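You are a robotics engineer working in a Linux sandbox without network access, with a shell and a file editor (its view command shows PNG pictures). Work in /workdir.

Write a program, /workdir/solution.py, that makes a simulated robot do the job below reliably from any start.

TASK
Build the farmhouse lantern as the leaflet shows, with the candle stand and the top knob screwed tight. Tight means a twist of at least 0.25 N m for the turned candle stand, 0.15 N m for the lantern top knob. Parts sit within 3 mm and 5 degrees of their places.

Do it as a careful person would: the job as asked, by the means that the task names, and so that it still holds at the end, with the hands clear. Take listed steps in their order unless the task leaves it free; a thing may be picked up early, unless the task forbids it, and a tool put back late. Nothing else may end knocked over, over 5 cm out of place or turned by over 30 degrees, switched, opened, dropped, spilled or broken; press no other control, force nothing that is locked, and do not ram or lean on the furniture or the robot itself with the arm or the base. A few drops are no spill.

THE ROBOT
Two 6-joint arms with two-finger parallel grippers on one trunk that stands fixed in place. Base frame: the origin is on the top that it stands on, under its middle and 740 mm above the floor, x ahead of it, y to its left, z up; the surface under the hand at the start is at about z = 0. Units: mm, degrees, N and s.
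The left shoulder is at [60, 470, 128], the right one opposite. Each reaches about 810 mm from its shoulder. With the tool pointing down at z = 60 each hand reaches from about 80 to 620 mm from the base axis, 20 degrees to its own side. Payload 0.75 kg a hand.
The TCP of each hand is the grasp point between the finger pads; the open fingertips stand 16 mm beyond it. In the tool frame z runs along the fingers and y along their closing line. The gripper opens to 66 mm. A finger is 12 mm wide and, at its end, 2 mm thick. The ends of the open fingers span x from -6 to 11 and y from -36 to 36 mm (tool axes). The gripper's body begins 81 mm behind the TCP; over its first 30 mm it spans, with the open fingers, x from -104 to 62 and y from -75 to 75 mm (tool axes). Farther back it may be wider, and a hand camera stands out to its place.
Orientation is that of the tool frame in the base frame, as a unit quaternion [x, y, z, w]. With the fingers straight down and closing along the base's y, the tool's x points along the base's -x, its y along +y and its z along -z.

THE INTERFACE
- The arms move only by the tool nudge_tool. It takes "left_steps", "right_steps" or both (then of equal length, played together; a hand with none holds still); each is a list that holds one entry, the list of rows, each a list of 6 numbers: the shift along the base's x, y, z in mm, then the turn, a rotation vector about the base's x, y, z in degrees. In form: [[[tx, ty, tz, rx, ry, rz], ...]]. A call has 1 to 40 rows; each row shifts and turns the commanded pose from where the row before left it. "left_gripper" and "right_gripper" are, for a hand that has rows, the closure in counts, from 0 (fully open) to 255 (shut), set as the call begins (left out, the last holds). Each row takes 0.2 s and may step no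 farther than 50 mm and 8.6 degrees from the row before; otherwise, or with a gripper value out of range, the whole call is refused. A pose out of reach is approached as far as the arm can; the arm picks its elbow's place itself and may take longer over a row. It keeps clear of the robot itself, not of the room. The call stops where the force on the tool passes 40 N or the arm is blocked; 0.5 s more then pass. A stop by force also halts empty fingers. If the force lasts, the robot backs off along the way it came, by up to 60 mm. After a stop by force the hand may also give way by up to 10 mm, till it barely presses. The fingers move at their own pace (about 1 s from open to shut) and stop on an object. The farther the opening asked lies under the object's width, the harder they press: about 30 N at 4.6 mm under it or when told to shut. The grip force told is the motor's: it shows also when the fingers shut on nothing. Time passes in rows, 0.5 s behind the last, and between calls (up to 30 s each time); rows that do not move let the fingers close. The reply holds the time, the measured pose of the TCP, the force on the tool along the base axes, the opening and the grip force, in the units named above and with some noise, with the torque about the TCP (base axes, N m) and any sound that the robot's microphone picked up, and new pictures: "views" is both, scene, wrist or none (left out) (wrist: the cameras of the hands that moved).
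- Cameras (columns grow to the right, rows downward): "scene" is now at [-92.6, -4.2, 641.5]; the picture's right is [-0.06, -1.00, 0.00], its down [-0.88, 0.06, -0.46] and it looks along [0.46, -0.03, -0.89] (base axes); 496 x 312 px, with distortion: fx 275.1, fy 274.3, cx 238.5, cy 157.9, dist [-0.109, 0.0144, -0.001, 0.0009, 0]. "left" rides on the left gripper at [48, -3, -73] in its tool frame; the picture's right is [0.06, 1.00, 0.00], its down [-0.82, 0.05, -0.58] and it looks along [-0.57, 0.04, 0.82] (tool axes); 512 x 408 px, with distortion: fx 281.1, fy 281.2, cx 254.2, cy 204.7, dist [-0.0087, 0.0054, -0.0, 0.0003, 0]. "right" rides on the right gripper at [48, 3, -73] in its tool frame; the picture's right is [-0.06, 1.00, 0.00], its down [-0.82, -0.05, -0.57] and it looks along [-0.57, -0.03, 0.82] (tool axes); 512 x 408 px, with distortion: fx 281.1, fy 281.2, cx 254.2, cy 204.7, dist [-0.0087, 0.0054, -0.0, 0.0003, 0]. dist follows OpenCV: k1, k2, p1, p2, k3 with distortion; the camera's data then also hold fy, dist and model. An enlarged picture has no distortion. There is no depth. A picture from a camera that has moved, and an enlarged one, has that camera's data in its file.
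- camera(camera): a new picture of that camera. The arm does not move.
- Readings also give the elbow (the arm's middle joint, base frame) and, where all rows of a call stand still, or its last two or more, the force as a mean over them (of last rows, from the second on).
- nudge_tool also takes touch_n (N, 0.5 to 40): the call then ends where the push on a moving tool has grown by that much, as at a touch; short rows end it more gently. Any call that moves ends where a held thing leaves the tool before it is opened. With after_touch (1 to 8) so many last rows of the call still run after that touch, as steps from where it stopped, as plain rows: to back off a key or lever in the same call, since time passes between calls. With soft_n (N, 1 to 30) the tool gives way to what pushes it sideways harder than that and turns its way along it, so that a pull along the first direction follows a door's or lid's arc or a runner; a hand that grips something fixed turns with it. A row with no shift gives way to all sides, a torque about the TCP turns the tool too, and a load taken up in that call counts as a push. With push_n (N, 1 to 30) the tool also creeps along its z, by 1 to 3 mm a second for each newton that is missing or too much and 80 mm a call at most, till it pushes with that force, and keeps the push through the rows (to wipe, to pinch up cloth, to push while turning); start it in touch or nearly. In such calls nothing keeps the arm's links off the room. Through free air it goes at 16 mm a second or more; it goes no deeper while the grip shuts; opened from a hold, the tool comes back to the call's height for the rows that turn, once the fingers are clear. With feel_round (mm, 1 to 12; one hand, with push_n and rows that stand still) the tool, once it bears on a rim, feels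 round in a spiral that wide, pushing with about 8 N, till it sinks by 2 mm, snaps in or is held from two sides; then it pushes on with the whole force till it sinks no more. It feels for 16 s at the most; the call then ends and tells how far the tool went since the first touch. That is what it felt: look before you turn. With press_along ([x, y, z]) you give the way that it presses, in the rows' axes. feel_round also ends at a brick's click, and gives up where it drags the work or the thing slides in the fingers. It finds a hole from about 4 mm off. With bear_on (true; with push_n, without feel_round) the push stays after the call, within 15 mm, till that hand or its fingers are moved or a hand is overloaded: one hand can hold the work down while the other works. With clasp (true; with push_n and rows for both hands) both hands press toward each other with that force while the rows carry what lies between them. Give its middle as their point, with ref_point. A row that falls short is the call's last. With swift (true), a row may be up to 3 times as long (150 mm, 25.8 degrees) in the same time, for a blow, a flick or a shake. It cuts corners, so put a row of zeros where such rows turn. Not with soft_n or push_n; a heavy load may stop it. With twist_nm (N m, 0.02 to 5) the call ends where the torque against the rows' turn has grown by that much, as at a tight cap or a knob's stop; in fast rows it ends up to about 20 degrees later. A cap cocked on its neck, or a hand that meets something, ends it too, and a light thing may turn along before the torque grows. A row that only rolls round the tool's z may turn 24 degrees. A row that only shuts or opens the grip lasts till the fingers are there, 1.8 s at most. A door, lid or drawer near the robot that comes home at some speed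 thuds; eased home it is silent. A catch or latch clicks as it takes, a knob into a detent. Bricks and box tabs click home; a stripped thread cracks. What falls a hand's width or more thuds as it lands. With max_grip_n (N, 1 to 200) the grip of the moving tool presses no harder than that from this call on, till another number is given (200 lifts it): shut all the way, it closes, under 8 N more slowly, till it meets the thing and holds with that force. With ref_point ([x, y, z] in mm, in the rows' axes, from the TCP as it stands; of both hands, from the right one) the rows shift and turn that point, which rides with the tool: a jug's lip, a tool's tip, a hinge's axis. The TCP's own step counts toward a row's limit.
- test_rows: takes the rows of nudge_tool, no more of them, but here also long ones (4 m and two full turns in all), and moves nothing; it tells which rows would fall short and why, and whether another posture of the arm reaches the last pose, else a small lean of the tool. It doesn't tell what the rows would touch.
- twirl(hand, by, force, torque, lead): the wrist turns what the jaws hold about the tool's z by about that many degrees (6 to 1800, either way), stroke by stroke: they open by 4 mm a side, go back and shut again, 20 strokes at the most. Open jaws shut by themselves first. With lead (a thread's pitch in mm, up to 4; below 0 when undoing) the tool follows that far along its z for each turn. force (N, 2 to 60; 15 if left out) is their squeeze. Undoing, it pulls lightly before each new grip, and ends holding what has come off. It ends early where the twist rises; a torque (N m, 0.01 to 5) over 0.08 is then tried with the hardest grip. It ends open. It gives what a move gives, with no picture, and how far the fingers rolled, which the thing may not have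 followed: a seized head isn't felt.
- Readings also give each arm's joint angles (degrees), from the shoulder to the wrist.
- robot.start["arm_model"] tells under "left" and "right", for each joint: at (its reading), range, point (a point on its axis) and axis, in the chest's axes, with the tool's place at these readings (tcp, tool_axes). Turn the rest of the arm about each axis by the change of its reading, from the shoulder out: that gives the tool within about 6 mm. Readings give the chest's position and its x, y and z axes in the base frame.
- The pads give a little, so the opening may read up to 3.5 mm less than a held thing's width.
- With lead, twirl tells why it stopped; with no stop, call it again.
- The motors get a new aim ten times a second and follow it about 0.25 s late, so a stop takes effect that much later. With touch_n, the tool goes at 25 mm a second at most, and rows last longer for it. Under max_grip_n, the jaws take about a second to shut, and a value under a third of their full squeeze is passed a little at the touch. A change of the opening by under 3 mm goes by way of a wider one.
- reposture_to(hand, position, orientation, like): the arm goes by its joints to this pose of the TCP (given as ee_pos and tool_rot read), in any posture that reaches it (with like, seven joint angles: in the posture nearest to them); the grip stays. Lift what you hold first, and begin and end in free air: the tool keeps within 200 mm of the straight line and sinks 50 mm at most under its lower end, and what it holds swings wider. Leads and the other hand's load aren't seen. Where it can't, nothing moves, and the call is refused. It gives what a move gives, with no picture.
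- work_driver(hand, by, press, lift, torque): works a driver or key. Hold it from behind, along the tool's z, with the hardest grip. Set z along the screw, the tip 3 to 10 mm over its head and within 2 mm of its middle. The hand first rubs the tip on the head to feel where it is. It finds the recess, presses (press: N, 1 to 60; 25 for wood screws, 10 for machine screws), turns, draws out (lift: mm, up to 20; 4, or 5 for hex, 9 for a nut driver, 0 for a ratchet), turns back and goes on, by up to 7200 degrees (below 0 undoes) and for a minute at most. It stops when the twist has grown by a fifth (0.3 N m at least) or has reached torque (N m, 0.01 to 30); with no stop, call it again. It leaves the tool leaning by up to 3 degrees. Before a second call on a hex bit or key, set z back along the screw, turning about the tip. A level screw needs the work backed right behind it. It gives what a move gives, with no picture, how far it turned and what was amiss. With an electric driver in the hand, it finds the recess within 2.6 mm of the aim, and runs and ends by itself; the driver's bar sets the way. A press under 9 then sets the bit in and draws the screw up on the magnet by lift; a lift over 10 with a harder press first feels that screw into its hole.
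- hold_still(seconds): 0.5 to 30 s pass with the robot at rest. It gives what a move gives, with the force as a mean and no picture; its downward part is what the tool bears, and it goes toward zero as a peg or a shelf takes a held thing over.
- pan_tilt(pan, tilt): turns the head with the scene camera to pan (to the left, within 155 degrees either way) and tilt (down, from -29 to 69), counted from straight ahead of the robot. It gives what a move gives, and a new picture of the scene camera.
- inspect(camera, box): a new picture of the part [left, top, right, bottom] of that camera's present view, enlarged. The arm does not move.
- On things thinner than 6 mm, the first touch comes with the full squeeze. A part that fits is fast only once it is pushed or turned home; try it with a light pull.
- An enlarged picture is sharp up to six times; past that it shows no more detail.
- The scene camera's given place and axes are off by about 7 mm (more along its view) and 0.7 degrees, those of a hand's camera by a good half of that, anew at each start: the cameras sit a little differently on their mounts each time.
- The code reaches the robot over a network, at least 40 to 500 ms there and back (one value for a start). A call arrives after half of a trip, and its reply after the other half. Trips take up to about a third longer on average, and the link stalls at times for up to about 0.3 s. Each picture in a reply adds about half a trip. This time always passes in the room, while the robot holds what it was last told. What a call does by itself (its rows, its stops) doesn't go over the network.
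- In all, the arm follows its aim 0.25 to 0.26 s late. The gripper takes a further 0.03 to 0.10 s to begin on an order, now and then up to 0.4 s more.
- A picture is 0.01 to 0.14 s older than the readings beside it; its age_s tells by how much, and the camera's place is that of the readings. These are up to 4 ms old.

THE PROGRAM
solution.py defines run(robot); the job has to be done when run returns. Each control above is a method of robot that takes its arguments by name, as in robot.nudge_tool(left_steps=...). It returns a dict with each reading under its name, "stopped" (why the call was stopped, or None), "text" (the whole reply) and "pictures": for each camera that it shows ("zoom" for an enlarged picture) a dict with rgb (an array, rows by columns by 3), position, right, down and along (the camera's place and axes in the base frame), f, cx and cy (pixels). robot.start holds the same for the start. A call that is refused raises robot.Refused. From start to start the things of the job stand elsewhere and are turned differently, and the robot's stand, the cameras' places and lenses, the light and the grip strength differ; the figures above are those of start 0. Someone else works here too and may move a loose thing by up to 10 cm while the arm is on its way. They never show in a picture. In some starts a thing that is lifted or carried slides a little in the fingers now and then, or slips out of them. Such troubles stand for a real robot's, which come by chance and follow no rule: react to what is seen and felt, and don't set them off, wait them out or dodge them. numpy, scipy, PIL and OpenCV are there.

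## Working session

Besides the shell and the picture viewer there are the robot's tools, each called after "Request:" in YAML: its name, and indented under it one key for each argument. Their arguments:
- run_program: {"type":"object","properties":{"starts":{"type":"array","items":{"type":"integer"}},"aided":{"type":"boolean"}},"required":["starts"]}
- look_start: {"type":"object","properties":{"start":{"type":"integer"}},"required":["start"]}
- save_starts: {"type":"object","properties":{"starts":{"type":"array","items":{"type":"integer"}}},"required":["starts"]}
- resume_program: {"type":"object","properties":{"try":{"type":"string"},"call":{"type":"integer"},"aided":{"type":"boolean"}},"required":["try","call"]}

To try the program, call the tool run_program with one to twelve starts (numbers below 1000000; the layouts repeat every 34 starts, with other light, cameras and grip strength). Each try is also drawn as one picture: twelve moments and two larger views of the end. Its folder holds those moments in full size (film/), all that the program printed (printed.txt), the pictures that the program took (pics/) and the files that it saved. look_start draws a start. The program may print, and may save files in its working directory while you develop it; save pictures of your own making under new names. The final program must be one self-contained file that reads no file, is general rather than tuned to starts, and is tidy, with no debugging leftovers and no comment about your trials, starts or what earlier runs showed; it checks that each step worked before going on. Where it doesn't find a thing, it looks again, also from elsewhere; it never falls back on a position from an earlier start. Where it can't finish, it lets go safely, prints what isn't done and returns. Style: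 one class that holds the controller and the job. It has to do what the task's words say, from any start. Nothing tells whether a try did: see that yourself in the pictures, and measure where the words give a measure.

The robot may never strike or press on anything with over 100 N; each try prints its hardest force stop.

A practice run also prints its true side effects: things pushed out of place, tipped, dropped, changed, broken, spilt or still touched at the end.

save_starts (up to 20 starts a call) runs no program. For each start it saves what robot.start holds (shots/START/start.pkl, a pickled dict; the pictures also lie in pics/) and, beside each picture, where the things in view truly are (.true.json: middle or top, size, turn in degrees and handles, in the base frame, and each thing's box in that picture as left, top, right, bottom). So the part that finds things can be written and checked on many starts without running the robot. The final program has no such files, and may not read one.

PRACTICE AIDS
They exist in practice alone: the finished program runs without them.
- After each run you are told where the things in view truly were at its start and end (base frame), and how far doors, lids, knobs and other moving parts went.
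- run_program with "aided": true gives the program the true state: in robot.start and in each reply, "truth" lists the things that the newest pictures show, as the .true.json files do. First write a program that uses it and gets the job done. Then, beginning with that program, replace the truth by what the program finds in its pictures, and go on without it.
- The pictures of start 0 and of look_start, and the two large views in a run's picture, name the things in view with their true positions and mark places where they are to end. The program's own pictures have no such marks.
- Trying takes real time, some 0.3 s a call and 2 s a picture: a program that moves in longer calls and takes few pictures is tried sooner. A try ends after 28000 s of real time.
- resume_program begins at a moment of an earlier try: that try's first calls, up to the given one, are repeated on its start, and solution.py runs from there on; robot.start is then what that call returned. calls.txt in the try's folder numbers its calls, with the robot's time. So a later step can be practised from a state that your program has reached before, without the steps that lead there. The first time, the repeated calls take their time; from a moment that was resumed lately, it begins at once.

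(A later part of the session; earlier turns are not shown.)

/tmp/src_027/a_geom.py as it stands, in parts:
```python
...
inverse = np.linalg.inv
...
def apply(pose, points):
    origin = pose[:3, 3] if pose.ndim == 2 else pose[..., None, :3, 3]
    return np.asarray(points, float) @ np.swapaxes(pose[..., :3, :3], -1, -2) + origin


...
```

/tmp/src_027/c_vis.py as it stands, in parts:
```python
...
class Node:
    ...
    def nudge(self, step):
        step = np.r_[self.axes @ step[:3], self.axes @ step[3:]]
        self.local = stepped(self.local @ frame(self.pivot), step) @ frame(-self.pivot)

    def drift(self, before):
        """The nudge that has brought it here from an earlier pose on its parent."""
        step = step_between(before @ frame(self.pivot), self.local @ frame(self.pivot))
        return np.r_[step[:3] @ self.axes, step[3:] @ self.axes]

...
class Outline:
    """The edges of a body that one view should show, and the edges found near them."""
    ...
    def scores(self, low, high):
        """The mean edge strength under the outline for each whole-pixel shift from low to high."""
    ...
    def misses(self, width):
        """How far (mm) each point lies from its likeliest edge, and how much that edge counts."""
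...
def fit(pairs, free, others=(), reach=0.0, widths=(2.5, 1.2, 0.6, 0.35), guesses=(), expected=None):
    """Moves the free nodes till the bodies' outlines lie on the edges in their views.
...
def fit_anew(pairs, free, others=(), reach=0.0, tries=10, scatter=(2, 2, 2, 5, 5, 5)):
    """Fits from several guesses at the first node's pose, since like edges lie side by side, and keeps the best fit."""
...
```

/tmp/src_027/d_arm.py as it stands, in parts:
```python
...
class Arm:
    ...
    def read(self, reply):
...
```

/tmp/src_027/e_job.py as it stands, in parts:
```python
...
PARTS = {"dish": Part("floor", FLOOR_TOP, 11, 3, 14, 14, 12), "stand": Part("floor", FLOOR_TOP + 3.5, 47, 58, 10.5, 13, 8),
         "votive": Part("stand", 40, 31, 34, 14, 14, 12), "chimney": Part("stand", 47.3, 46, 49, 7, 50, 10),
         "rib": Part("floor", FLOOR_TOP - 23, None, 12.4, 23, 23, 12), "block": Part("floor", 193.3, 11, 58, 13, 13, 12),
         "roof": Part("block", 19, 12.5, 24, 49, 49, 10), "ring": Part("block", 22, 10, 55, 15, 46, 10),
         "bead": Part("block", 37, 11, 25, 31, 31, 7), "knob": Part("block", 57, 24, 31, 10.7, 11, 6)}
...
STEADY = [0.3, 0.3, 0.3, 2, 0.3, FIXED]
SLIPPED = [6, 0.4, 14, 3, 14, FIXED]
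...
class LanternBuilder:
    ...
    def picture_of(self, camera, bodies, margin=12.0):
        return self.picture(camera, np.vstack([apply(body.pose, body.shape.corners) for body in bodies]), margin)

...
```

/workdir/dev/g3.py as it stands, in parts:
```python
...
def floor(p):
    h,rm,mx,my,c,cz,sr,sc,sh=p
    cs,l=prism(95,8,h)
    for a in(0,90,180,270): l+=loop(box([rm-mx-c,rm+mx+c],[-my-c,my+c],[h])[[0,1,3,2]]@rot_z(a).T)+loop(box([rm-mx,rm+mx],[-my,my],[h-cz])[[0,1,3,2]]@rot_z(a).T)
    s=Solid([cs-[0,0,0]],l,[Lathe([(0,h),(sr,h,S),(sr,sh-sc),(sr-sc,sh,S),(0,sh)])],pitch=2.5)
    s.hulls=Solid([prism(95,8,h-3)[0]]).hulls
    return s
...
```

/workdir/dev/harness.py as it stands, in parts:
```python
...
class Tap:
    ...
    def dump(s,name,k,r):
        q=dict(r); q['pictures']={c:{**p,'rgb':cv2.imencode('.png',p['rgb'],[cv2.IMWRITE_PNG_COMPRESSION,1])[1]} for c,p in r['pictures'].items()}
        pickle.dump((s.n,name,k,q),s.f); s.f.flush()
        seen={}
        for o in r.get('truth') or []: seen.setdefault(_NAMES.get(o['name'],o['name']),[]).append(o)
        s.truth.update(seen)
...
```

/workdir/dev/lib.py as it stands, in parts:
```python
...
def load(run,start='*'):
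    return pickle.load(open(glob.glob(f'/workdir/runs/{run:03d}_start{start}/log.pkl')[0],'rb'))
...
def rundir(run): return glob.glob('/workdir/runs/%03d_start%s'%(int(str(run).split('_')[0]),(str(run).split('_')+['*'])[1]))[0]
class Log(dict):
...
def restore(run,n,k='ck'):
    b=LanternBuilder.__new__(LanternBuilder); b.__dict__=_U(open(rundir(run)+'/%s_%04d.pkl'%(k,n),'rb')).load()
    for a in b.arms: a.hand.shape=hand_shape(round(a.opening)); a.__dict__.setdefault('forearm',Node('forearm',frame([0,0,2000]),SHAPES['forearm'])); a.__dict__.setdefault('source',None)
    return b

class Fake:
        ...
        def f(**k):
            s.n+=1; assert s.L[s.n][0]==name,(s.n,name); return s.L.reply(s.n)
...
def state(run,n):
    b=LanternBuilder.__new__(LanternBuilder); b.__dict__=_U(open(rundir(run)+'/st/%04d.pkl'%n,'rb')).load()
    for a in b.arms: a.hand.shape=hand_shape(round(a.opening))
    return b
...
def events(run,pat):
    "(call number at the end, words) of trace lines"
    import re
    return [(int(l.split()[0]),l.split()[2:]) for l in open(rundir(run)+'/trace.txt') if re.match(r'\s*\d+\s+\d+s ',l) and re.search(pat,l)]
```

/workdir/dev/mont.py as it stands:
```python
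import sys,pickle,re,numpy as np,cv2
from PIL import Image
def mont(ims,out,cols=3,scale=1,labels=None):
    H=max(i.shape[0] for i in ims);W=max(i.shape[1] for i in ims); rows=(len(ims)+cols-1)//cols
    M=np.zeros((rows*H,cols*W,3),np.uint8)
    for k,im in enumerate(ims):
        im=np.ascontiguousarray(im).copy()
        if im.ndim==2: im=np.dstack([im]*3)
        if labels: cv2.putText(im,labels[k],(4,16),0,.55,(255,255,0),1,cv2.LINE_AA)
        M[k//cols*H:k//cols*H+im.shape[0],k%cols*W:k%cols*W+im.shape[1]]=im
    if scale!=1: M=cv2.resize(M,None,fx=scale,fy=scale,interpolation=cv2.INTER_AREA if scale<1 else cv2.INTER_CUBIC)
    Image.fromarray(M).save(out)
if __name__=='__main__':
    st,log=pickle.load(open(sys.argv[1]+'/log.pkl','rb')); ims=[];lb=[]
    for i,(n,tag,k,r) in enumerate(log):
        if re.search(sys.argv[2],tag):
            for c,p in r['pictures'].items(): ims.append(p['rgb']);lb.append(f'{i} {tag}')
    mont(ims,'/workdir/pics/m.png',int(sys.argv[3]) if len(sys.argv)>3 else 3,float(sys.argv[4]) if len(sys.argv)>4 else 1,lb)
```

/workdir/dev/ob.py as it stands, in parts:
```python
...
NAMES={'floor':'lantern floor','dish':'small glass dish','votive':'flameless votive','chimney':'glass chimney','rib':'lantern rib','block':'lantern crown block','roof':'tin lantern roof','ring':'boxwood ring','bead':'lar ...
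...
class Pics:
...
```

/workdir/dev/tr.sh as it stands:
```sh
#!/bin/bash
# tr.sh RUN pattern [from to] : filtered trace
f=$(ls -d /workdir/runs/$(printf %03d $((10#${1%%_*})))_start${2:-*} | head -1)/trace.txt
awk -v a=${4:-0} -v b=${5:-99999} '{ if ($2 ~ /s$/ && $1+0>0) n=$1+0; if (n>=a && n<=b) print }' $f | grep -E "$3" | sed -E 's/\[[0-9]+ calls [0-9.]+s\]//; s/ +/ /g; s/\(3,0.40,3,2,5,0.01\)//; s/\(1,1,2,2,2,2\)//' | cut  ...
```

View /workdir/pics/m.png

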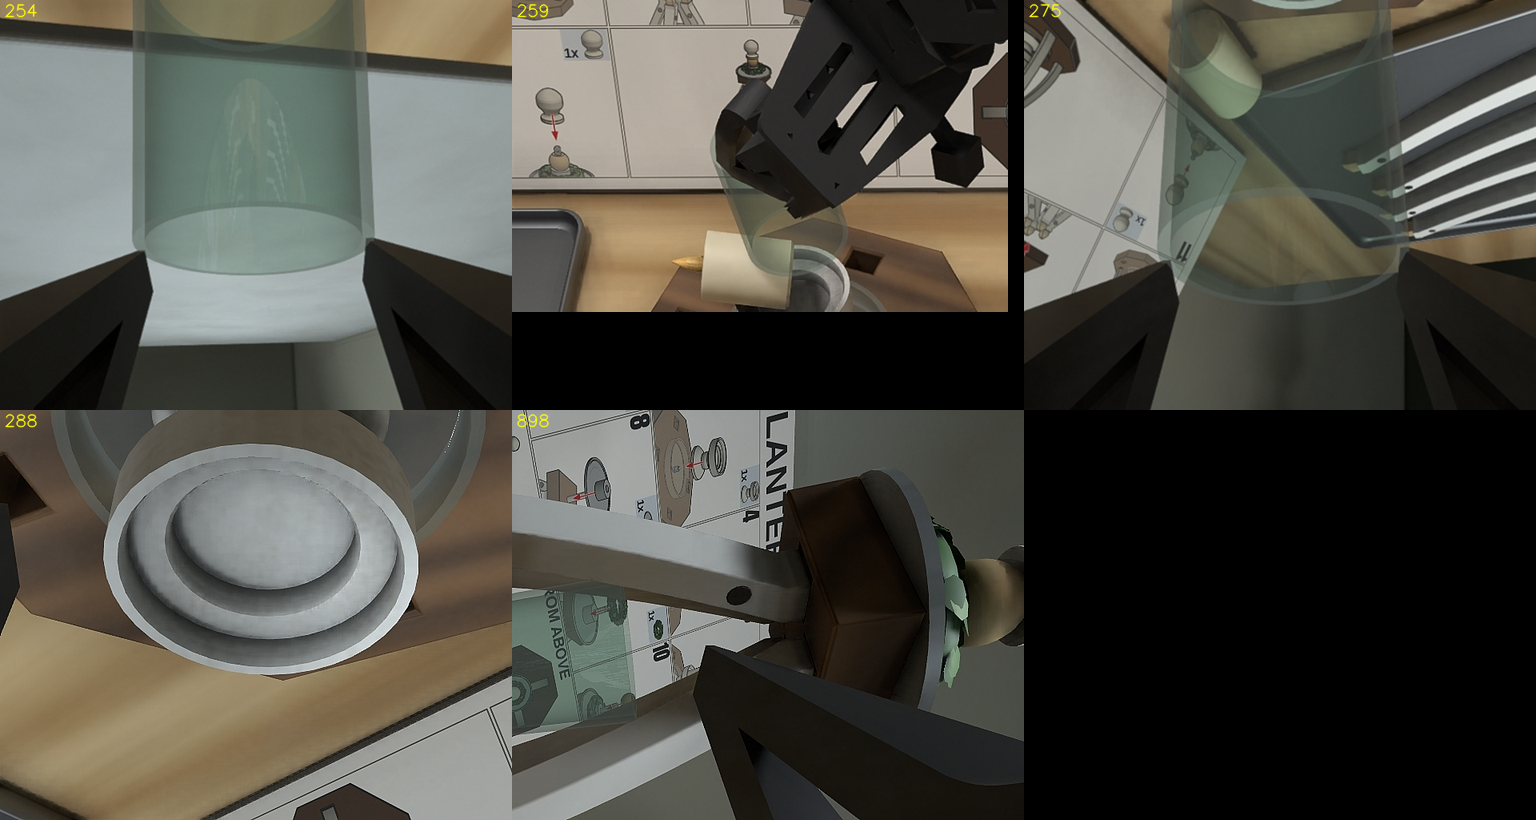

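```bash
cd /workdir && cat dev/lib.py dev/tk.py && cd dev && python3 - <<'EOF'
from lib import *
L=Log('027_4'); last=None
for n in sorted(L):
    if n<355: continue
    t=[(o['centre'],o['yaw'],o['tilt']) for o in L[n][2].get('truth') or [] if o['name']=='lantern rib']
    if not t: continue
    if last is None: last=[]
    new=[x for x in t if x not in last]
    if new: print(n,L[n][0],new)
    last+=new
EOF
```

```text
import os
os.environ["OMP_NUM_THREADS"]=os.environ["OPENBLAS_NUM_THREADS"]="1"
import glob,pickle,sys
exec(compile("".join(open(_f).read() for _f in sorted(glob.glob("/workdir/src/*.py"))),"/workdir/dev/all.py","exec"))
from mont import mont
np.set_printoptions(precision=2,suppress=True,linewidth=170)
def campose(p): 
    R=np.c_[p['right'],p['down'],p['along']]; u,s,v=np.linalg.svd(R); return frame(p['position'],u@v)
def load(run,start='*'):
    return pickle.load(open(glob.glob(f'/workdir/runs/{run:03d}_start{start}/log.pkl')[0],'rb'))
def tagged(log,tag):
    return [r for n,t,k,r in log if t==tag and r['pictures']][0]
def mkview(r,cam=None):
    p=list(r['pictures'].values())[0]; return View(p,cam or Node('cam',campose(p)))
def draw(view,outs,k=1,gam=1):
    im=cv2.resize(view.rgb,None,fx=k,fy=k,interpolation=cv2.INTER_CUBIC)
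    if gam!=1: im=(255*(im/255.)**gam).astype(np.uint8)
    for o in outs:
        if o.view is not view or not len(o.points): continue
        px=view.project(apply(o.body.pose,o.points))[0]
        w=o.misses(.5)[1] if o.found is not None else np.ones(len(px))
        for (u,v),ww in zip((px+.5)*k-.5,w): cv2.circle(im,(int(u*16),int(v*16)),14,(0,255,0) if ww>.3 else (255,0,0),-1,cv2.LINE_AA,4)
    return im
def shapefit(make,p0,sig,items,rounds=(1.5,1,.6,.4,.3,.3),verbose=True):
    "items: (view, body, free). Refits the shape's parameters along with the poses."
    p0=np.array(p0,float); p=p0.copy(); sig=np.broadcast_to(np.array(sig,float),p.shape); act=np.flatnonzero(sig>0)
    def edges_like(ref,shape,eye):
        def cp(a,b):
            for k in('ring','ring_angle','side','side_share','line','share'):
                if hasattr(a,k): setattr(b,k,getattr(a,k))
            for x,y in zip(getattr(a,'turned',[]),getattr(b,'turned',[])): cp(x,y)
        cp(ref,shape); return shape.edges(eye)[0]
    for w in rounds:
        sh=make(p); alts=[make(p+np.eye(len(p))[j]*.02) for j in act]; outs=[]
        n=len(act)+6*len(items); A=np.zeros((n,n)); b=np.zeros(n)
        A[range(len(act)),range(len(act))]=1/sig[act]**2; b[:len(act)]=-(p-p0)[act]/sig[act]**2
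        for i,(v,body,fr) in enumerate(items):
            body.shape=sh; o=fit([(v,body)],{body:fr},widths=(w,))[0]; o=Outline(v,body); o.search(2*w); outs.append(o)
            m,wt=o.misses(w); P,ways=o.gradients(); eye=apply(inverse(body.pose),v.camera.place); J=np.zeros((len(m),n))
            for j,a in enumerate(alts): J[:,j]=((edges_like(sh,a,eye)[o.index]-o.points)@body.pose[:3,:3].T*ways).sum(1)/.02
            s=len(act)+6*i; J[:,s:s+6]=np.c_[ways,np.radians(np.cross(P-body.place,ways))]
            wt=wt/(.15**2+(.5/o.scale)**2)*.3; A+=(J.T*wt)@J; b+=J.T@(wt*m); A[range(s,s+6),range(s,s+6)]+=1/np.array(fr,float)**2
        d=np.linalg.solve(A,b); p[act]+=d[:len(act)]
        for i,(v,body,fr) in enumerate(items): body.pose=stepped(body.pose,d[len(act)+6*i:][:6])
    sd=np.zeros(len(p)); sd[act]=np.sqrt(np.diag(np.linalg.inv(A)))[:len(act)]
    outs=[]
    for v,body,fr in items: body.shape=make(p); outs+=fit([(v,body)],{body:fr},widths=(.35,))
    if verbose: print(p,'\n sd',sd,'\n support',[round(o.support,2) for o in outs])
    return p,outs
def undist(p):
    if 'dist' not in p: return p
    K=np.array([[p['f'],0,p['cx']],[0,p['fy'],p['cy']],[0,0,1]]); K2=K.copy(); K2[1,1]=p['f']
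    q=dict(p); q['rgb']=cv2.undistort(p['rgb'],K,np.array(p['dist']),None,K2); return q
def toolpose(r,h): return frame(r[h+'_ee_pos'],Rotation.from_quat(r[h+'_tool_rot']).as_matrix())
def mount(r,h): return inverse(toolpose(r,h))@campose(r['pictures'][h])
class Lines:
    def __init__(s,sh): s.edges=sh.edges
    def hides(s,P,e): return np.zeros(len(P),bool)
def rundir(run): return glob.glob('/workdir/runs/%03d_start%s'%(int(str(run).split('_')[0]),(str(run).split('_')+['*'])[1]))[0]
class Log(dict):
    def __init__(s,run):
        s.dir=rundir(run); f=open(s.dir+'/log.pkl','rb')
        while 1:
            try: n,name,k,r=pickle.load(f)
            except EOFError: break
            s[n]=(name,k,r)
    def reply(s,n):
        r=dict(s[n][2]); r['pictures']={c:{**p,'rgb':cv2.imdecode(p['rgb'],1)} for c,p in r['pictures'].items()}; return r
    def pic(s,n): return list(s.reply(n)['pictures'].values())[0]
class _U(pickle.Unpickler):
    def persistent_load(s,p): return globals()[p[1]] if p[0]=='c' else SHAPES.get(p[1])
def restore(run,n,k='ck'):
    b=LanternBuilder.__new__(LanternBuilder); b.__dict__=_U(open(rundir(run)+'/%s_%04d.pkl'%(k,n),'rb')).load()
    for a in b.arms: a.hand.shape=hand_shape(round(a.opening)); a.__dict__.setdefault('forearm',Node('forearm',frame([0,0,2000]),SHAPES['forearm'])); a.__dict__.setdefault('source',None)
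    return b

class Fake:
    "gives the logged replies from call n on"
    def __init__(s,L,n): s.L,s.n=L,n-1
    def __getattr__(s,name):
        def f(**k):
            s.n+=1; assert s.L[s.n][0]==name,(s.n,name); return s.L.reply(s.n)
        return f
def truth(L,n,name): return [(o['centre'],o['yaw'],o['tilt']) for o in L[n][2].get('truth',[]) if name in o['name'] and 'tray' not in o['name']]
def state(run,n):
    b=LanternBuilder.__new__(LanternBuilder); b.__dict__=_U(open(rundir(run)+'/st/%04d.pkl'%n,'rb')).load()
    for a in b.arms: a.hand.shape=hand_shape(round(a.opening))
    return b
Fake.Refused=type('Refused',(Exception,),{})
def events(run,pat):
    "(call number at the end, words) of trace lines"
    import re
    return [(int(l.split()[0]),l.split()[2:]) for l in open(rundir(run)+'/trace.txt') if re.match(r'\s*\d+\s+\d+s ',l) and re.search(pat,l)]
# tk.py RUN name... : when the true pose of these things changed
from lib import *
L=Log(sys.argv[1]); th=float(([a for a in sys.argv[2:] if a[0].isdigit()]+[4])[0])
for name in [a for a in sys.argv[2:] if not a[0].isdigit()]:
    last=None; out=[]
    for n in sorted(L):
        t=truth(L,n,name); f=truth(L,n,'floor')
        if not t: continue
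        c=np.array(t[0][0]); rel=c-np.array(f[0][0])*[1,1,0] if f else c
        if last is None or (np.abs(c-last[0]).max()>th and (np.abs(rel-last[1]).max()>th or name=='floor')) or abs(t[0][2]-last[2])>4:
            out.append('%d:%s t%d'%(n,c.astype(int).tolist(),t[0][2])); last=(c,rel,t[0][2])
    print(name,' '.join(out))
355 nudge_tool [([360.0, 431.0, 13.0], -90.0, 90), ([369.0, 384.0, 13.0], -90.0, 90), ([361.0, 337.0, 13.0], -90.0, 90), ([267.0, 114.0, 106.0], 118.0, 1)]
361 nudge_tool [([368.0, 385.0, 13.0], -89.0, 90), ([345.0, 360.0, 13.0], -92.0, 90)]
615 nudge_tool [([345.0, 358.0, 13.0], -94.0, 90)]
616 nudge_tool [([347.0, 357.0, 83.0], -94.0, 90)]
618 nudge_tool [([302.0, 56.0, 185.0], -62.0, 12)]
626 nudge_tool [([311.0, 56.0, 162.0], -62.0, 12)]
630 nudge_tool [([314.0, 54.0, 155.0], -62.0, 13)]
631 nudge_tool [([314.0, 54.0, 159.0], -62.0, 14)]
632 nudge_tool [([314.0, 54.0, 157.0], -62.0, 13)]
633 nudge_tool [([314.0, 56.0, 143.0], -62.0, 14)]
635 nudge_tool [([313.0, 56.0, 128.0], -62.0, 13)]
637 nudge_tool [([343.0, 112.0, 38.0], -26.0, 90)]
688 nudge_tool [([368.0, 384.0, 13.0], -88.0, 90)]
689 nudge_tool [([369.0, 384.0, 82.0], -87.0, 89)]
691 nudge_tool [([315.0, 32.0, 149.0], -62.0, 3)]
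696 nudge_tool [([309.0, 33.0, 145.0], -62.0, 2), ([342.0, 111.0, 43.0], -26.0, 86)]
697 nudge_tool [([313.0, 38.0, 127.0], -63.0, 9), ([402.0, 103.0, 44.0], -132.0, 114)]
698 nudge_tool [([313.0, 38.0, 127.0], -63.0, 8), ([476.0, 59.0, 9.0], 168.0, 90)]
699 nudge_tool [([313.0, 39.0, 130.0], -63.0, 8)]
703 nudge_tool [([313.0, 39.0, 160.0], -63.0, 8)]
705 nudge_tool [([368.0, 390.0, 59.0], -86.0, 86)]
706 nudge_tool [([371.0, 390.0, 28.0], -88.0, 85)]
707 nudge_tool [([371.0, 389.0, 14.0], -89.0, 88)]
708 nudge_tool [([371.0, 389.0, 13.0], -89.0, 90)]
746 nudge_tool [([478.0, 58.0, 71.0], 168.0, 90)]
748 nudge_tool [([278.0, 13.0, 151.0], -59.0, 36), ([257.0, 113.0, 106.0], 122.0, 1)]
752 nudge_tool [([275.0, 15.0, 137.0], -54.0, 35)]
759 nudge_tool [([283.0, 19.0, 124.0], -53.0, 30)]
760 nudge_tool [([283.0, 18.0, 120.0], -53.0, 30)]
764 nudge_tool [([284.0, 17.0, 154.0], -53.0, 29)]
766 nudge_tool [([204.0, -15.0, 9.0], 24.0, 90)]
```

```bash
cd /workdir && W=230 dev/tr.sh 27 4 'sight_|observe|rel |lower|wiggle|grip|best_|MISHAP|resurvey|scout|seated|shows' 578 766 | sed -E 's/roof\[.*knob\[[^]]*\]\/0//' | grep -v '^ l:' | head -90
```

```text
 578 1328s sight_part left rib 20 MISHAP the rib is not where it was l:rib 0.47/250
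 578 1328s pick left rib [-2.1 -8.2 48.7] MISHAP the rib is not where it was 
 578 1328s work_on rib MISHAP the rib is not where it was 
 589 1342s observe left chimney (1,1,2,2,2,1) -> agree 0.77 bias [ 0.4 -1. -0.2 0.1 -0.2 -0.2] body [ 0. 0. -0. 0. -0. -0.]
 rel [ -0.2 -0.7 111.3] true [ 0. -1. 111.] tilt 0.3/0 yaw 174.0
 589 1342s shows left chimney -> True 
 603 1349s resurvey -> rib[361. 384. 12.]/90 rib[353. 431. 12.]/90  bead[ 14. -235. 12.]/90 MISSING ['rib']
 607 1403s scout -> rib[361. 384. 12.]/90 rib[353. 431. 12.]/90  bead[ 14. -235. 12.]/90 rib[275. 344. 12.]/90 MISSING []
 608 1403s best_turn rib -> (8.07,0) 
 608 1403s best_carry rib (rib,rib,rib) -> (8.07,left,[-3.3 -9.9 53.7],rib) 
 608 1403s best_relay rib -> (inf,None,None,None) 
 611 1438s sight_part left rib 20 -> . moved [19. 0.2 2.3 -0.3 0.2 -0.7] l:rib 0.71/95 like 0.22
 613 1442s sight_part left rib 4 (.) -> . moved [-0.6 -0.4 0.4 0.4 -0.4 -0.7] l:rib 0.68/103 l:rib 0.62/89 like 0.12
 615 1446s grip left 0 -> (12.1, 27.0)
 617 1448s sight_load left -> moved [ 0. 0.2 -0.1 -1.6 0.1 0. ] l:rib 0.84/61 w 12.1
 625 1464s observe left rib  -> agree 0.70 bias [-0.9 -0.7 -0.2 0.3 -0.4 -0. ] body [-0.1 0.8 11. 3.6 6. 0. ]
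 rel [ 14.7 -40.4 156.8] true [ 14. -19. 185.] tilt 7.6/12 yaw -62.0
 629 1470s observe left rib  -> agree 0.69 bias [-0.2 -1.2 -1.2 0.4 -0.5 0.4] body [-4.6 -0.3 4.7 1. 3.1 0. ]
 rel [ 21.5 -38.1 136.3] true [ 23. -19. 162.] tilt 3.4/12 yaw -62.0
 634 1480s sight_load left -> moved [-0.2 0.1 0.1 -0.1 0.3 0. ] l:rib 0.79/47 w 12.0
 634 1480s lower left rib 11 0.06 -> 11.83 xy [-1.3 -0.3] F [-1. 5.5 -1.3] rel [ 21.5 -39. 117.8] true [ 26. -19. 143.] tilt 0.3/14 yaw -62.0
 636 1484s sight_load left -> moved [-0.1 0.3 0. 0.3 -0.1 0. ] l:rib 0.86/44 w 12.0
 636 1484s lower left rib -5.00 0.15 -> -2.08 xy [-0.4 0.4] F [-0.2 -2. 2.5] rel [ 21.6 -39.2 103.7] true [ 25. -19. 128.] tilt 0.4/13 yaw -62.0
 637 1486s grip left 22.40 -> (23.2, 0.1)
 641 1488s observe left rib (0.20,0.20,2,1,1,1) -> agree 0.42 bias [ 0.7 -1.9 -1.4 0.2 -0.6 0.2] body [-0.1 0.4 0.4 -2.2 0.2 1.6]
 rel [ 19.5 -37.2 105.2] true [-21. 39. 106.] tilt 2.2/1 yaw 118.0
 641 1488s shows left rib -> False 
 641 1488s put left rib MISHAP the rib does not sit in its place 
 641 1488s work_on rib MISHAP the rib does not sit in its place 
 664 1501s resurvey -> rib[361. 384. 12.]/90 rib[353. 431. 12.]/90  bead[ 14. -235. 12.]/90 MISSING ['rib']
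 679 1654s scout -> rib[361. 384. 12.]/90 rib[353. 431. 12.]/90  bead[ 14. -235. 12.]/90 MISSING ['rib']
 680 1654s best_turn rib -> (8.45,0) 
 680 1654s best_carry rib (rib,rib,rib) -> (8.45,left,[-9. -9.2 77. ],rib) 
 680 1654s best_relay rib -> (inf,None,None,None) 
 684 1694s sight_part left rib 20 -> . moved [ 2.6 0.9 3. -1.1 -4.4 1.4] l:rib 0.79/195 like 0.42
 686 1697s sight_part left rib 4 (.) -> . moved [-1.6 -0.9 0.4 -1.3 -0.6 -0.4] l:rib 0.77/188 like 0.42
 688 1701s grip left 0 -> (12.2, 27.1)
 690 1704s sight_load left -> moved [ 0.2 -0.6 0. -2.1 0. 0. ] l:rib 0.83/154 w 12.1
 695 1717s observe left rib  -> agree 0.77 bias [ 0.9 -1.6 -2.3 0.4 -0.3 -0.3] body [ 0.9 -0.4 0.3 0.2 3.8 -0. ]
 rel [ 27.3 -42.5 149.2] true [ 27. -43. 149.] tilt 3.2/3 yaw -62.0
 702 1726s observe left rib  -> agree 0.62 bias [ 1.3 -2.3 -2.4 1.1 -0.1 -0.1] body [ 0.5 0.4 1.9 -1.7 3.8 0. ]
 rel [ 23. -36.9 131.9] true [ 25. -36. 130.] tilt 3.9/8 yaw -63.0
 702 1726s put left rib MISHAP the rib has turned too far in the fingers 
 702 1726s work_on rib MISHAP the rib has turned too far in the fingers 
 704 1729s sight_load left -> moved [-1.8 -0.3 -6.3 1.2 4.9 0. ] l:rib 0.80/136 w 12.1
 708 1747s grip left 22.40 -> (22.3, 0.0)
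 720 1762s observe left chimney (1,1,2,2,2,1) -> agree 0.78 bias [ 0.5 -0.9 -0.3 0.1 -0.1 -0.2] body [-0.7 -0.6 0.5 -0.3 0. -0. ]
 rel [ -0.1 -0.7 111.3] true [ 0. -1. 111.] tilt 0.3/0 yaw 174.0
 720 1762s shows left chimney -> True 
 737 1769s resurvey -> rib[353. 431. 12.]/90  bead[ 14. -235. 12.]/90 rib[364. 389. 12.]/90 rib[463. 63. 8.]/90 MISSING []
 737 1769s scout -> rib[353. 431. 12.]/90  bead[ 14. -235. 12.]/90 rib[364. 389. 12.]/90 rib[463. 63. 8.]/90 MISSING []
 738 1769s best_turn rib -> (5.37,0) 
 738 1769s best_carry rib (rib,rib,rib) -> (5.37,left,[-3.3 9.9 53.7],rib) 
 741 1816s sight_part left rib 20 -> . moved [-0.2 2.3 2.5 0.3 0.5 -0.3] l:rib 0.94/124 like 0.51
 743 1820s sight_part left rib 4 (.) -> . moved [-0.6 -1.8 -0.8 0.2 0.5 0.2] l:rib 0.97/107 like 0.46
 745 1824s grip left 0 -> (13.1, 27.2)
 747 1826s sight_load left -> moved [-0.4 -0.7 -0. -0.5 -0.4 -0. ] l:rib 1.00/82 w 13.1
 758 1840s observe left rib  -> agree 0.45 bias [ 1.6 -0.5 -0.8 0.3 0.4 -0.3] body [-5.4 0. 6.2 -2.5 -5.6 -0. ]
 rel [ 15.4 -43.1 153.6] true [ -7. -61. 137.] tilt 5.0/35 yaw -54.0
 763 1848s observe left rib  -> agree 0.50 bias [ 0.7 0.1 -1.5 0.2 0.5 -0.3] body [ 4.5 0.2 4.1 0.4 0.3 -0. ]
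 rel [ 28.7 -36.1 137. ] true [ 1. -58. 120.] tilt 0.9/30 yaw -53.0
 763 1848s put left rib MISHAP the rib has turned too far in the fingers 
 763 1848s work_on rib MISHAP the rib has turned too far in the fingers 
 765 1851s sight_load left -> moved [-0. -0.1 -0.1 -0.9 -0.1 -0. ] l:rib 0.75/79 w 13.0
 766 1860s travel left [-40.2 46.1 58.1 -36. 67.2 79.6] MISHAP the rib slipped out of the fingers 
 766 1860s set_down left ([417.9 -33.2 9.5]) MISHAP the rib slipped out of the fingers 
 766 1860s clear_hands MISHAP the rib slipped out of the fingers 
```

```bash
cd /workdir/dev && cat > sl.py <<'EOF'
"true in-hand jumps during carries"
from ob import *
for run in sys.argv[1:]:
    L=Log(run); cks=sorted(glob.glob(L.dir+'/ck_*.pkl'))
    if not cks: continue
    b=restore(run,int(cks[0][-8:-4])); out=[]
    picks=[(n,w) for n,w in events(run,r's pick ') if 'MISHAP' not in w]
    off=None
    for n0,w in picks:
        arm=b.left if w[1]=='left' else b.right; name=w[2]; arm.bias=np.zeros(6); last=None; s=[]
        for n in range(n0,max(L)):
            r=L[n][2]
            if 'left_ee_pos' not in r: continue
            arm.read(r)
            if arm.opening>PARTS[name].width+3: break
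            T=[o for o in r.get('truth') or [] if o['name']==NAMES[name]]
            if not T: continue
            o=min(T,key=lambda o:np.linalg.norm(np.array(o['centre'])-arm.hand.place))
            if last is None: off=None
            if off is None:
                st=restore(run,int(cks[0][-8:-4])) if 0 else b; f=[x for x in L[int(cks[0][-8:-4])-3][2]['truth'] if x['name']=='lantern floor']
                off=(np.array(f[0]['centre'])-b.floor.place)*[1,1,0] if f else np.zeros(3)
            p=apply(inverse(arm.hand.pose),np.array(o['centre'])-off)
            if last is not None and np.linalg.norm(p-last)>(7 if name=='rib' else 4.5): s.append('%d:%.0f'%(n,np.linalg.norm(p-last)))
            last=p
            if arm.opening<PARTS[name].width/2: s.append('OUT'); break
        if s: out.append('%s@%d %s'%(name,n0,' '.join(s)))
    print(run,len(picks),' | '.join(out))
EOF
python3 sl.py 024_1 024_2 024_4 024_5 026_1 026_2 026_3 026_4 026_6 026_9 026_7 026_8 026_10 027_0 027_3 027_4 027_5 027_6 027_9 027_11 027_12 2>&1 | cut -c1-400
```

```text
024_1 7 
024_2 2 
024_4 2 
024_5 13 chimney@410 425:10 428:6 429:7
026_1 17 
026_2 15 knob@647 666:7 678:7
026_3 12 
026_4 17 ring@851 854:5
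026_6 22 stand@93 96:5 | ring@481 486:8 | ring@521 524:6 | bead@995 998:5 | knob@1030 1112:17 1120:38 OUT
026_9 16 stand@97 98:73 OUT | knob@825 909:10
027_0 13 
027_3 13 
027_4 9 rib@360 361:76 OUT | rib@745 748:41
027_5 14 bead@570 573:6
027_6 13 stand@92 95:5 | ring@526 529:5
027_9 13 dish@66 80:6
027_11 14 dish@66 69:6 | chimney@252 253:23 260:6 | ring@592 595:5 | knob@662 665:5
027_12 13 
```

```bash
cd /workdir/dev && cat > sl2.py <<'EOF'
"in-hand fit: how true and false poses score"
from ob import *
import multiprocessing as mp, time
R27=['027_%d'%k for k in (0,3,4,5,6,9,11,12)]
def loads(run):
    f='/tmp/sl_%s.pkl'%run
    if not os.path.exists(f):
        L=Log(run); out=[]
        for n,w in events(run,r's sight_load '):
            if os.path.exists(rundir(run)+'/st/%04d.pkl'%(n-1)): out.append(dict(run=run,n=n,arm=w[1],pics=[L[n][2]['pictures']['zoom']]))
        pickle.dump(out,open(f,'wb'))
    return pickle.load(open(f,'rb'))
def prep(m):
    b=state(m['run'],m['n']-1); b.robot=Pics(m); arm=b.left if m['arm']=='left' else b.right
    return b,arm,arm.load
def sc(o): return (o.misses(.3)[1].sum() if o.found is not None else 0,len(o.points),o.strength)
def one(m):
    b,arm,body=prep(m)
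    if body is None: return
    view=b.picture_of(arm.camera,[body],10); t=time.process_time()
    o=b.fit_anew([(view,body)],{body:STEADY},tries=6)[0]; held=body.local; s0=sc(o)
    G=[]
    for z,a in itertools.product(range(-28,29,4),range(-42,43,7)):
        body.local=held; body.nudge(np.array([0,0,z,0,a,0.])); o=Outline(view,body,b.screens)
        if len(o.points)>15:
            span=int(np.clip(2*np.median(o.scale),2,30)); G.append((o.scores((-span,-span),(span,span)).max()*np.sqrt(len(o.points)),z,a))
    H=[]
    for _,z,a in sorted(G,reverse=True)[:10]:
        body.local=held; o=b.fit([(view,body)],{body:SLIPPED},reach=3,widths=(1.6,.8,.4,.35),guesses=[np.array([0,0,z,0,a,0.])])[0]
        H.append((sc(o),body.drift(held)))
    P=[]
    for z,a in ((8,0),(14,0),(20,0),(0,15),(0,-15),(8,25),(8,-25)):
        body.local=held; body.nudge(np.array([0,0,z,0,a,0.])); P.append(sc(b.fit_anew([(view,body)],{body:STEADY},tries=6)[0]))
    return dict(run=m['run'],n=m['n'],name=body.name,s0=s0,H=H,P=P,t=time.process_time()-t)
if __name__=='__main__':
    M=[m for r in R27 for m in loads(r)]; print(len(M))
    with mp.Pool(2) as p: R=[r for r in p.map(one,M[::2]+[m for m in M if (m['run'],m['n']) in(('027_11',254),('027_4',617),('027_4',765))],4) if r]
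    pickle.dump(R,open('/tmp/sl2.pkl','wb'))
EOF
time python3 sl2.py; cat > sl3.py <<'EOF'
from lib import *
R=pickle.load(open('/tmp/sl2.pkl','rb'))
for label,f in (('match',lambda s:s[0]),('ev.3',lambda s:s[0]-.3*s[1]),('ev.4',lambda s:s[0]-.4*s[1]),('str',lambda s:s[2]*s[1]),('strq',lambda s:s[2]*s[1]**.5)):
    print(label)
    for name in PARTS:
        r=[x for x in R if x['name']==name and (x['run'],x['n']) not in(('027_11',254),('027_4',617),('027_4',765),('027_11',275))]
        gross=np.array([max([f(s) for s,d in x['H'] if np.hypot(d[0],d[2])>6 or abs(d[4])>10]+[0])/max(f(x['s0']),1e-3) for x in r])
        small=np.array([max([f(s) for s,d in x['H'] if not(np.hypot(d[0],d[2])>6 or abs(d[4])>10)]+[0])/max(f(x['s0']),1e-3) for x in r])
        P=np.array([[f(p)/max(f(x['s0']),1e-3) for p in x['P']] for x in r])
        print('  %-7s n%2d gross max %s small max %s | wrong/right med %s 90%% %s'%(name,len(r),np.sort(gross)[-3:],np.sort(small)[-2:],np.median(P,0),np.percentile(P,90,axis=0)))
    for x in R[-3:]: print('  ',x['run'],x['n'],'%.1f'%f(x['s0']),[('%.1f'%f(s),d[[0,2,4]].round()) for s,d in sorted(x['H'],key=lambda h:-f(h[0]))[:2]])
EOF
python3 sl3.py
```

```text
326
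match
  dish    n11 gross max [0.67 0.71 0.96] small max [1.17 1.18] | wrong/right med [0.57 0.43 0.34 0.58 0.52 0.46 0.37] 90% [0.66 0.53 0.36 0.66 0.59 0.53 0.46]
  stand   n19 gross max [0.86 0.97 0.99] small max [1.6  1.96] | wrong/right med [0.57 0.45 0.4  0.43 0.45 0.32 0.37] 90% [0.9  0.74 0.61 0.66 0.72 0.61 0.59]
  votive  n10 gross max [0.78 0.83 0.84] small max [1.12 1.2 ] | wrong/right med [0.64 0.63 0.5  0.59 0.66 0.4  0.61] 90% [0.79 0.76 0.66 0.63 0.82 0.96 0.74]
  chimney n15 gross max [0.69 0.83 0.85] small max [1.07 1.56] | wrong/right med [0.53 0.49 0.39 0.36 0.38 0.41 0.36] 90% [0.73 0.59 0.53 0.62 0.7  0.61 0.57]
  rib     n47 gross max [1.41 1.44 1.56] small max [1.76 1.76] | wrong/right med [0.88 0.75 0.63 0.87 0.46 0.84 0.49] 90% [1.03 0.91 0.76 1.1  0.63 1.09 0.66]
  block   n12 gross max [0.89 1.04 1.08] small max [1.05 1.14] | wrong/right med [0.62 0.5  0.52 0.55 0.53 0.55 0.54] 90% [0.7  0.64 0.56 0.63 0.67 0.61 0.72]
  roof    n11 gross max [0.53 0.58 1.02] small max [1.05 1.87] | wrong/right med [0.37 0.36 0.32 0.46 0.41 0.24 0.34] 90% [0.42 0.46 0.44 0.56 0.48 0.36 0.43]
  ring    n14 gross max [1.08 1.15 1.24] small max [1.29 1.29] | wrong/right med [0.85 0.69 0.48 0.74 0.74 0.68 0.77] 90% [0.95 0.82 0.66 0.88 0.91 0.85 0.93]
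  bead    n10 gross max [1.21 1.23 1.41] small max [1.41 1.43] | wrong/right med [0.48 0.28 0.23 0.64 0.96 0.45 0.51] 90% [0.64 0.34 0.28 0.71 1.04 0.64 0.71]
  knob    n11 gross max [0.58 0.61 0.69] small max [1.09 1.36] | wrong/right med [0.43 0.45 0.37 0.48 0.52 0.37 0.42] 90% [0.5  0.5  0.5  0.57 0.63 0.52 0.46]
   027_4 617 28.7 [('36.9', array([-0., -5., -0.])), ('32.6', array([ 0., -4., -0.]))]
   027_4 765 27.5 [('51.4', array([ -8.,  -8., -30.])), ('49.3', array([ -9.,  -8., -32.]))]
   027_11 254 95.4 [('193.4', array([  0., -22.,  -0.])), ('193.3', array([  0., -22.,  -0.]))]
ev.3
  dish    n11 gross max [0.49 0.7  0.74] small max [1.42 1.42] | wrong/right med [ 0.2   0.09 -0.02  0.23  0.21  0.02  0.11] 90% [0.31 0.2  0.03 0.27 0.39 0.07 0.21]
  stand   n19 gross max [0.62 0.8  0.94] small max [2.64 8.43] | wrong/right med [ 0.26  0.13  0.08  0.06  0.05  0.04 -0.  ] 90% [0.67 0.24 0.24 0.19 0.11 0.11 0.04]
  votive  n10 gross max [0.46 0.67 0.73] small max [1.23 1.4 ] | wrong/right med [0.31 0.25 0.1  0.25 0.27 0.15 0.12] 90% [0.45 0.45 0.29 0.37 0.4  0.6  0.27]
  chimney n15 gross max [0.44 0.62 0.73] small max [1.17 2.68] | wrong/right med [ 0.14  0.24  0.18 -0.01  0.06 -0.05 -0.02] 90% [0.33 0.36 0.35 0.11 0.3  0.09 0.07]
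  rib     n47 gross max [1.63 1.94 5.32] small max [3.68 7.21] | wrong/right med [ 0.72  0.47  0.19  0.12  0.21 -0.15  0.21] 90% [1.02 0.74 0.42 0.45 0.46 0.15 0.38]
  block   n12 gross max [0.98 1.15 1.27] small max [1.08 1.3 ] | wrong/right med [0.27 0.14 0.25 0.32 0.13 0.31 0.14] 90% [0.4  0.3  0.43 0.37 0.39 0.4  0.33]
  roof    n11 gross max [0.33 0.38 1.09] small max [1.07 4.04] | wrong/right med [ 0.07  0.05  0.01  0.21  0.09  0.06 -0.02] 90% [0.12 0.16 0.15 0.27 0.1  0.09 0.09]
  ring    n14 gross max [1.41 1.59 1.65] small max [1.79 2.21] | wrong/right med [0.48 0.16 0.1  0.52 0.35 0.41 0.26] 90% [0.76 0.54 0.44 0.85 0.68 0.64 0.47]
  bead    n10 gross max [1.11 1.23 1.6 ] small max [1.8  1.98] | wrong/right med [0.16 0.16 0.11 0.59 0.81 0.14 0.1 ] 90% [0.37 0.26 0.25 0.71 0.98 0.39 0.29]
  knob    n11 gross max [0.34 0.43 0.44] small max [1.13 1.69] | wrong/right med [0.07 0.19 0.11 0.28 0.26 0.09 0.09] 90% [0.15 0.29 0.25 0.31 0.32 0.16 0.14]
   027_4 617 10.4 [('17.4', array([-0., -5., -0.])), ('13.1', array([ 0., -4., -0.]))]
   027_4 765 3.8 [('31.0', array([ -8.,  -8., -30.])), ('29.2', array([ -9.,  -8., -32.]))]
   027_11 254 12.0 [('123.5', array([  0., -22.,  -0.])), ('123.4', array([  0., -22.,  -0.]))]
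ev.4
  dish    n11 gross max [0.46 0.54 0.68] small max [1.74 1.9 ] | wrong/right med [-0.15 -0.33 -0.36 -0.25 -0.11 -0.51 -0.17] 90% [-0.07 -0.14 -0.28 -0.09  0.1  -0.3  -0.07]
  stand   n19 gross max [0.   0.08 0.8 ] small max [    5.6  96329.38] | wrong/right med [-0.06 -0.23 -0.16 -0.24 -0.35 -0.16 -0.32] 90% [ 0.06 -0.1  -0.08 -0.13 -0.2  -0.09 -0.26]
  votive  n10 gross max [0.3  0.55 0.66] small max [1.34 1.61] | wrong/right med [ 0.   -0.13 -0.24  0.01 -0.11 -0.02 -0.34] 90% [ 0.16  0.21  0.05  0.12  0.02  0.38 -0.14]
  chimney n15 gross max [0.36 0.43 0.6 ] small max [1.3  6.09] | wrong/right med [-0.11 -0.05 -0.01 -0.35 -0.24 -0.29 -0.32] 90% [ 0.06  0.18  0.19 -0.24 -0.11 -0.16 -0.21]
  rib     n47 gross max [    2.61    16.04 14289.02] small max [   57.42 24383.99] | wrong/right med [ 0.58  0.21 -0.22 -0.73 -0.01 -1.2  -0.05] 90% [ 1.03  0.52  0.12 -0.2   0.27 -0.37  0.18]
  block   n12 gross max [1.09 1.22 1.62] small max [1.12 1.56] | wrong/right med [-0.03 -0.2   0.04  0.05 -0.29  0.09 -0.24] 90% [ 0.13  0.08  0.3   0.19  0.08  0.25 -0.03]
  roof    n11 gross max [0.23 0.29 1.57] small max [ 1.09 18.95] | wrong/right med [-0.13 -0.14 -0.14  0.   -0.12 -0.08 -0.26] 90% [-0.07 -0.03 -0.03  0.09 -0.09 -0.05 -0.1 ]
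  ring    n14 gross max [  11.62  238.51 5385.18] small max [  408.22 11372.08] | wrong/right med [-0.9  -1.77 -1.15 -0.03 -1.37 -0.33 -1.8 ] 90% [ 0.25 -0.27 -0.21  0.95  0.1   0.18 -0.29]
  bead    n10 gross max [1.08 1.24 1.85] small max [2.16 2.73] | wrong/right med [-0.03  0.1   0.03  0.53  0.67 -0.   -0.17] 90% [ 0.16  0.24  0.23  0.76  0.95  0.18 -0.05]
  knob    n11 gross max [0.25 0.33 0.4 ] small max [1.16 2.  ] | wrong/right med [-0.18  0.01 -0.03  0.1   0.1  -0.1  -0.13] 90% [-0.08  0.15  0.06  0.16  0.16 -0.04 -0.03]
   027_4 617 4.3 [('10.9', array([-0., -5., -0.])), ('8.3', array([-2.,  4., 17.]))]
   027_4 765 -4.1 [('24.2', array([ -8.,  -8., -30.])), ('22.5', array([ -9.,  -8., -32.]))]
   027_11 254 -15.8 [('100.2', array([  0., -22.,  -0.])), ('100.1', array([  0., -22.,  -0.]))]
str
  dish    n11 gross max [0.77 0.78 1.69] small max [1.06 2.01] | wrong/right med [0.37 0.28 0.18 0.44 0.45 0.08 0.29] 90% [0.46 0.47 0.28 0.56 0.57 0.23 0.47]
  stand   n19 gross max [0.56 0.61 0.82] small max [1.4  2.02] | wrong/right med [0.31 0.18 0.05 0.24 0.3  0.12 0.11] 90% [0.43 0.23 0.13 0.3  0.43 0.21 0.17]
  votive  n10 gross max [0.59 0.62 0.94] small max [1.03 1.05] | wrong/right med [0.27 0.24 0.15 0.22 0.36 0.15 0.23] 90% [0.42 0.38 0.33 0.35 0.59 0.51 0.35]
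  chimney n15 gross max [0.66 0.76 0.78] small max [1.06 1.21] | wrong/right med [0.33 0.28 0.23 0.18 0.25 0.15 0.1 ] 90% [0.47 0.46 0.35 0.34 0.32 0.22 0.19]
  rib     n47 gross max [1.09 1.12 1.18] small max [1.4  1.63] | wrong/right med [0.97 0.89 0.79 0.88 0.47 0.6  0.43] 90% [1.02 0.95 0.87 0.99 0.56 0.74 0.54]
  block   n12 gross max [0.75 0.77 0.97] small max [1.01 1.03] | wrong/right med [0.22 0.16 0.22 0.29 0.24 0.27 0.19] 90% [0.26 0.21 0.29 0.4  0.29 0.43 0.3 ]
  roof    n11 gross max [0.44 0.46 0.96] small max [1.03 2.15] | wrong/right med [ 0.04  0.08 -0.02  0.16  0.12  0.01  0.04] 90% [0.15 0.18 0.09 0.29 0.27 0.12 0.17]
  ring    n14 gross max [1.52 1.72 1.88] small max [1.56 1.68] | wrong/right med [0.08 0.06 0.08 0.24 0.18 0.24 0.09] 90% [0.39 0.47 0.28 0.62 0.4  0.47 0.26]
  bead    n10 gross max [0.84 0.89 1.11] small max [1.2  1.29] | wrong/right med [0.05 0.13 0.14 0.45 0.69 0.03 0.01] 90% [0.12 0.26 0.19 0.65 0.82 0.15 0.06]
  knob    n11 gross max [0.44 0.46 0.52] small max [1.05 1.15] | wrong/right med [-0.02  0.16  0.07  0.3   0.36  0.    0.08] 90% [0.06 0.25 0.13 0.34 0.42 0.03 0.12]
   027_4 617 11.8 [('13.1', array([-0., -5., -0.])), ('13.1', array([ 0., -4., -0.]))]
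   027_4 765 15.3 [('28.5', array([ -9.,  -8., -32.])), ('28.4', array([ -9.,  -8., -32.]))]
   027_11 254 31.0 [('81.4', array([  0., -22.,  -0.])), ('81.1', array([  0., -22.,  -0.]))]
strq
  dish    n11 gross max [0.85 0.9  1.66] small max [1.06 1.99] | wrong/right med [0.37 0.33 0.2  0.44 0.51 0.08 0.38] 90% [0.46 0.5  0.37 0.58 0.58 0.25 0.57]
  stand   n19 gross max [0.56 0.62 0.84] small max [1.39 2.02] | wrong/right med [0.32 0.19 0.05 0.24 0.3  0.14 0.12] 90% [0.43 0.24 0.14 0.31 0.43 0.23 0.18]
  votive  n10 gross max [0.54 0.66 0.93] small max [1.02 1.05] | wrong/right med [0.27 0.24 0.16 0.22 0.34 0.18 0.22] 90% [0.39 0.36 0.31 0.34 0.52 0.51 0.32]
  chimney n15 gross max [0.68 0.77 0.95] small max [1.06 1.21] | wrong/right med [0.33 0.36 0.27 0.18 0.25 0.15 0.1 ] 90% [0.46 0.5  0.43 0.36 0.35 0.22 0.21]
  rib     n47 gross max [1.01 1.03 1.07] small max [1.37 1.63] | wrong/right med [0.96 0.86 0.77 0.68 0.55 0.44 0.5 ] 90% [1.01 0.95 0.87 0.78 0.63 0.55 0.59]
  block   n12 gross max [0.78 0.79 0.97] small max [1.01 1.03] | wrong/right med [0.22 0.16 0.22 0.34 0.24 0.3  0.19] 90% [0.26 0.22 0.36 0.44 0.29 0.46 0.29]
  roof    n11 gross max [0.44 0.46 0.96] small max [1.02 2.15] | wrong/right med [ 0.04  0.09 -0.02  0.16  0.11  0.01  0.05] 90% [0.15 0.18 0.09 0.33 0.28 0.15 0.17]
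  ring    n14 gross max [1.56 1.68 1.9 ] small max [1.54 1.59] | wrong/right med [0.08 0.06 0.09 0.27 0.18 0.26 0.09] 90% [0.37 0.47 0.45 0.74 0.44 0.55 0.26]
  bead    n10 gross max [0.9  0.97 1.02] small max [1.19 1.28] | wrong/right med [0.05 0.2  0.23 0.55 0.66 0.04 0.  ] 90% [0.12 0.4  0.3  0.75 0.78 0.16 0.05]
  knob    n11 gross max [0.5  0.55 0.62] small max [1.05 1.14] | wrong/right med [-0.02  0.17  0.08  0.32  0.36  0.01  0.08] 90% [0.06 0.26 0.14 0.38 0.47 0.03 0.13]
   027_4 617 1.5 [('1.6', array([-0., -5., -0.])), ('1.6', array([ 0., -4., -0.]))]
   027_4 765 1.7 [('3.5', array([ -9.,  -8., -32.])), ('3.5', array([ -9.,  -8., -32.]))]
   027_11 254 1.9 [('5.3', array([  0., -22.,  -0.])), ('5.3', array([  0., -22.,  -0.]))]
real	4m43.125s
user	8m53.252s
sys	0m0.843s
```

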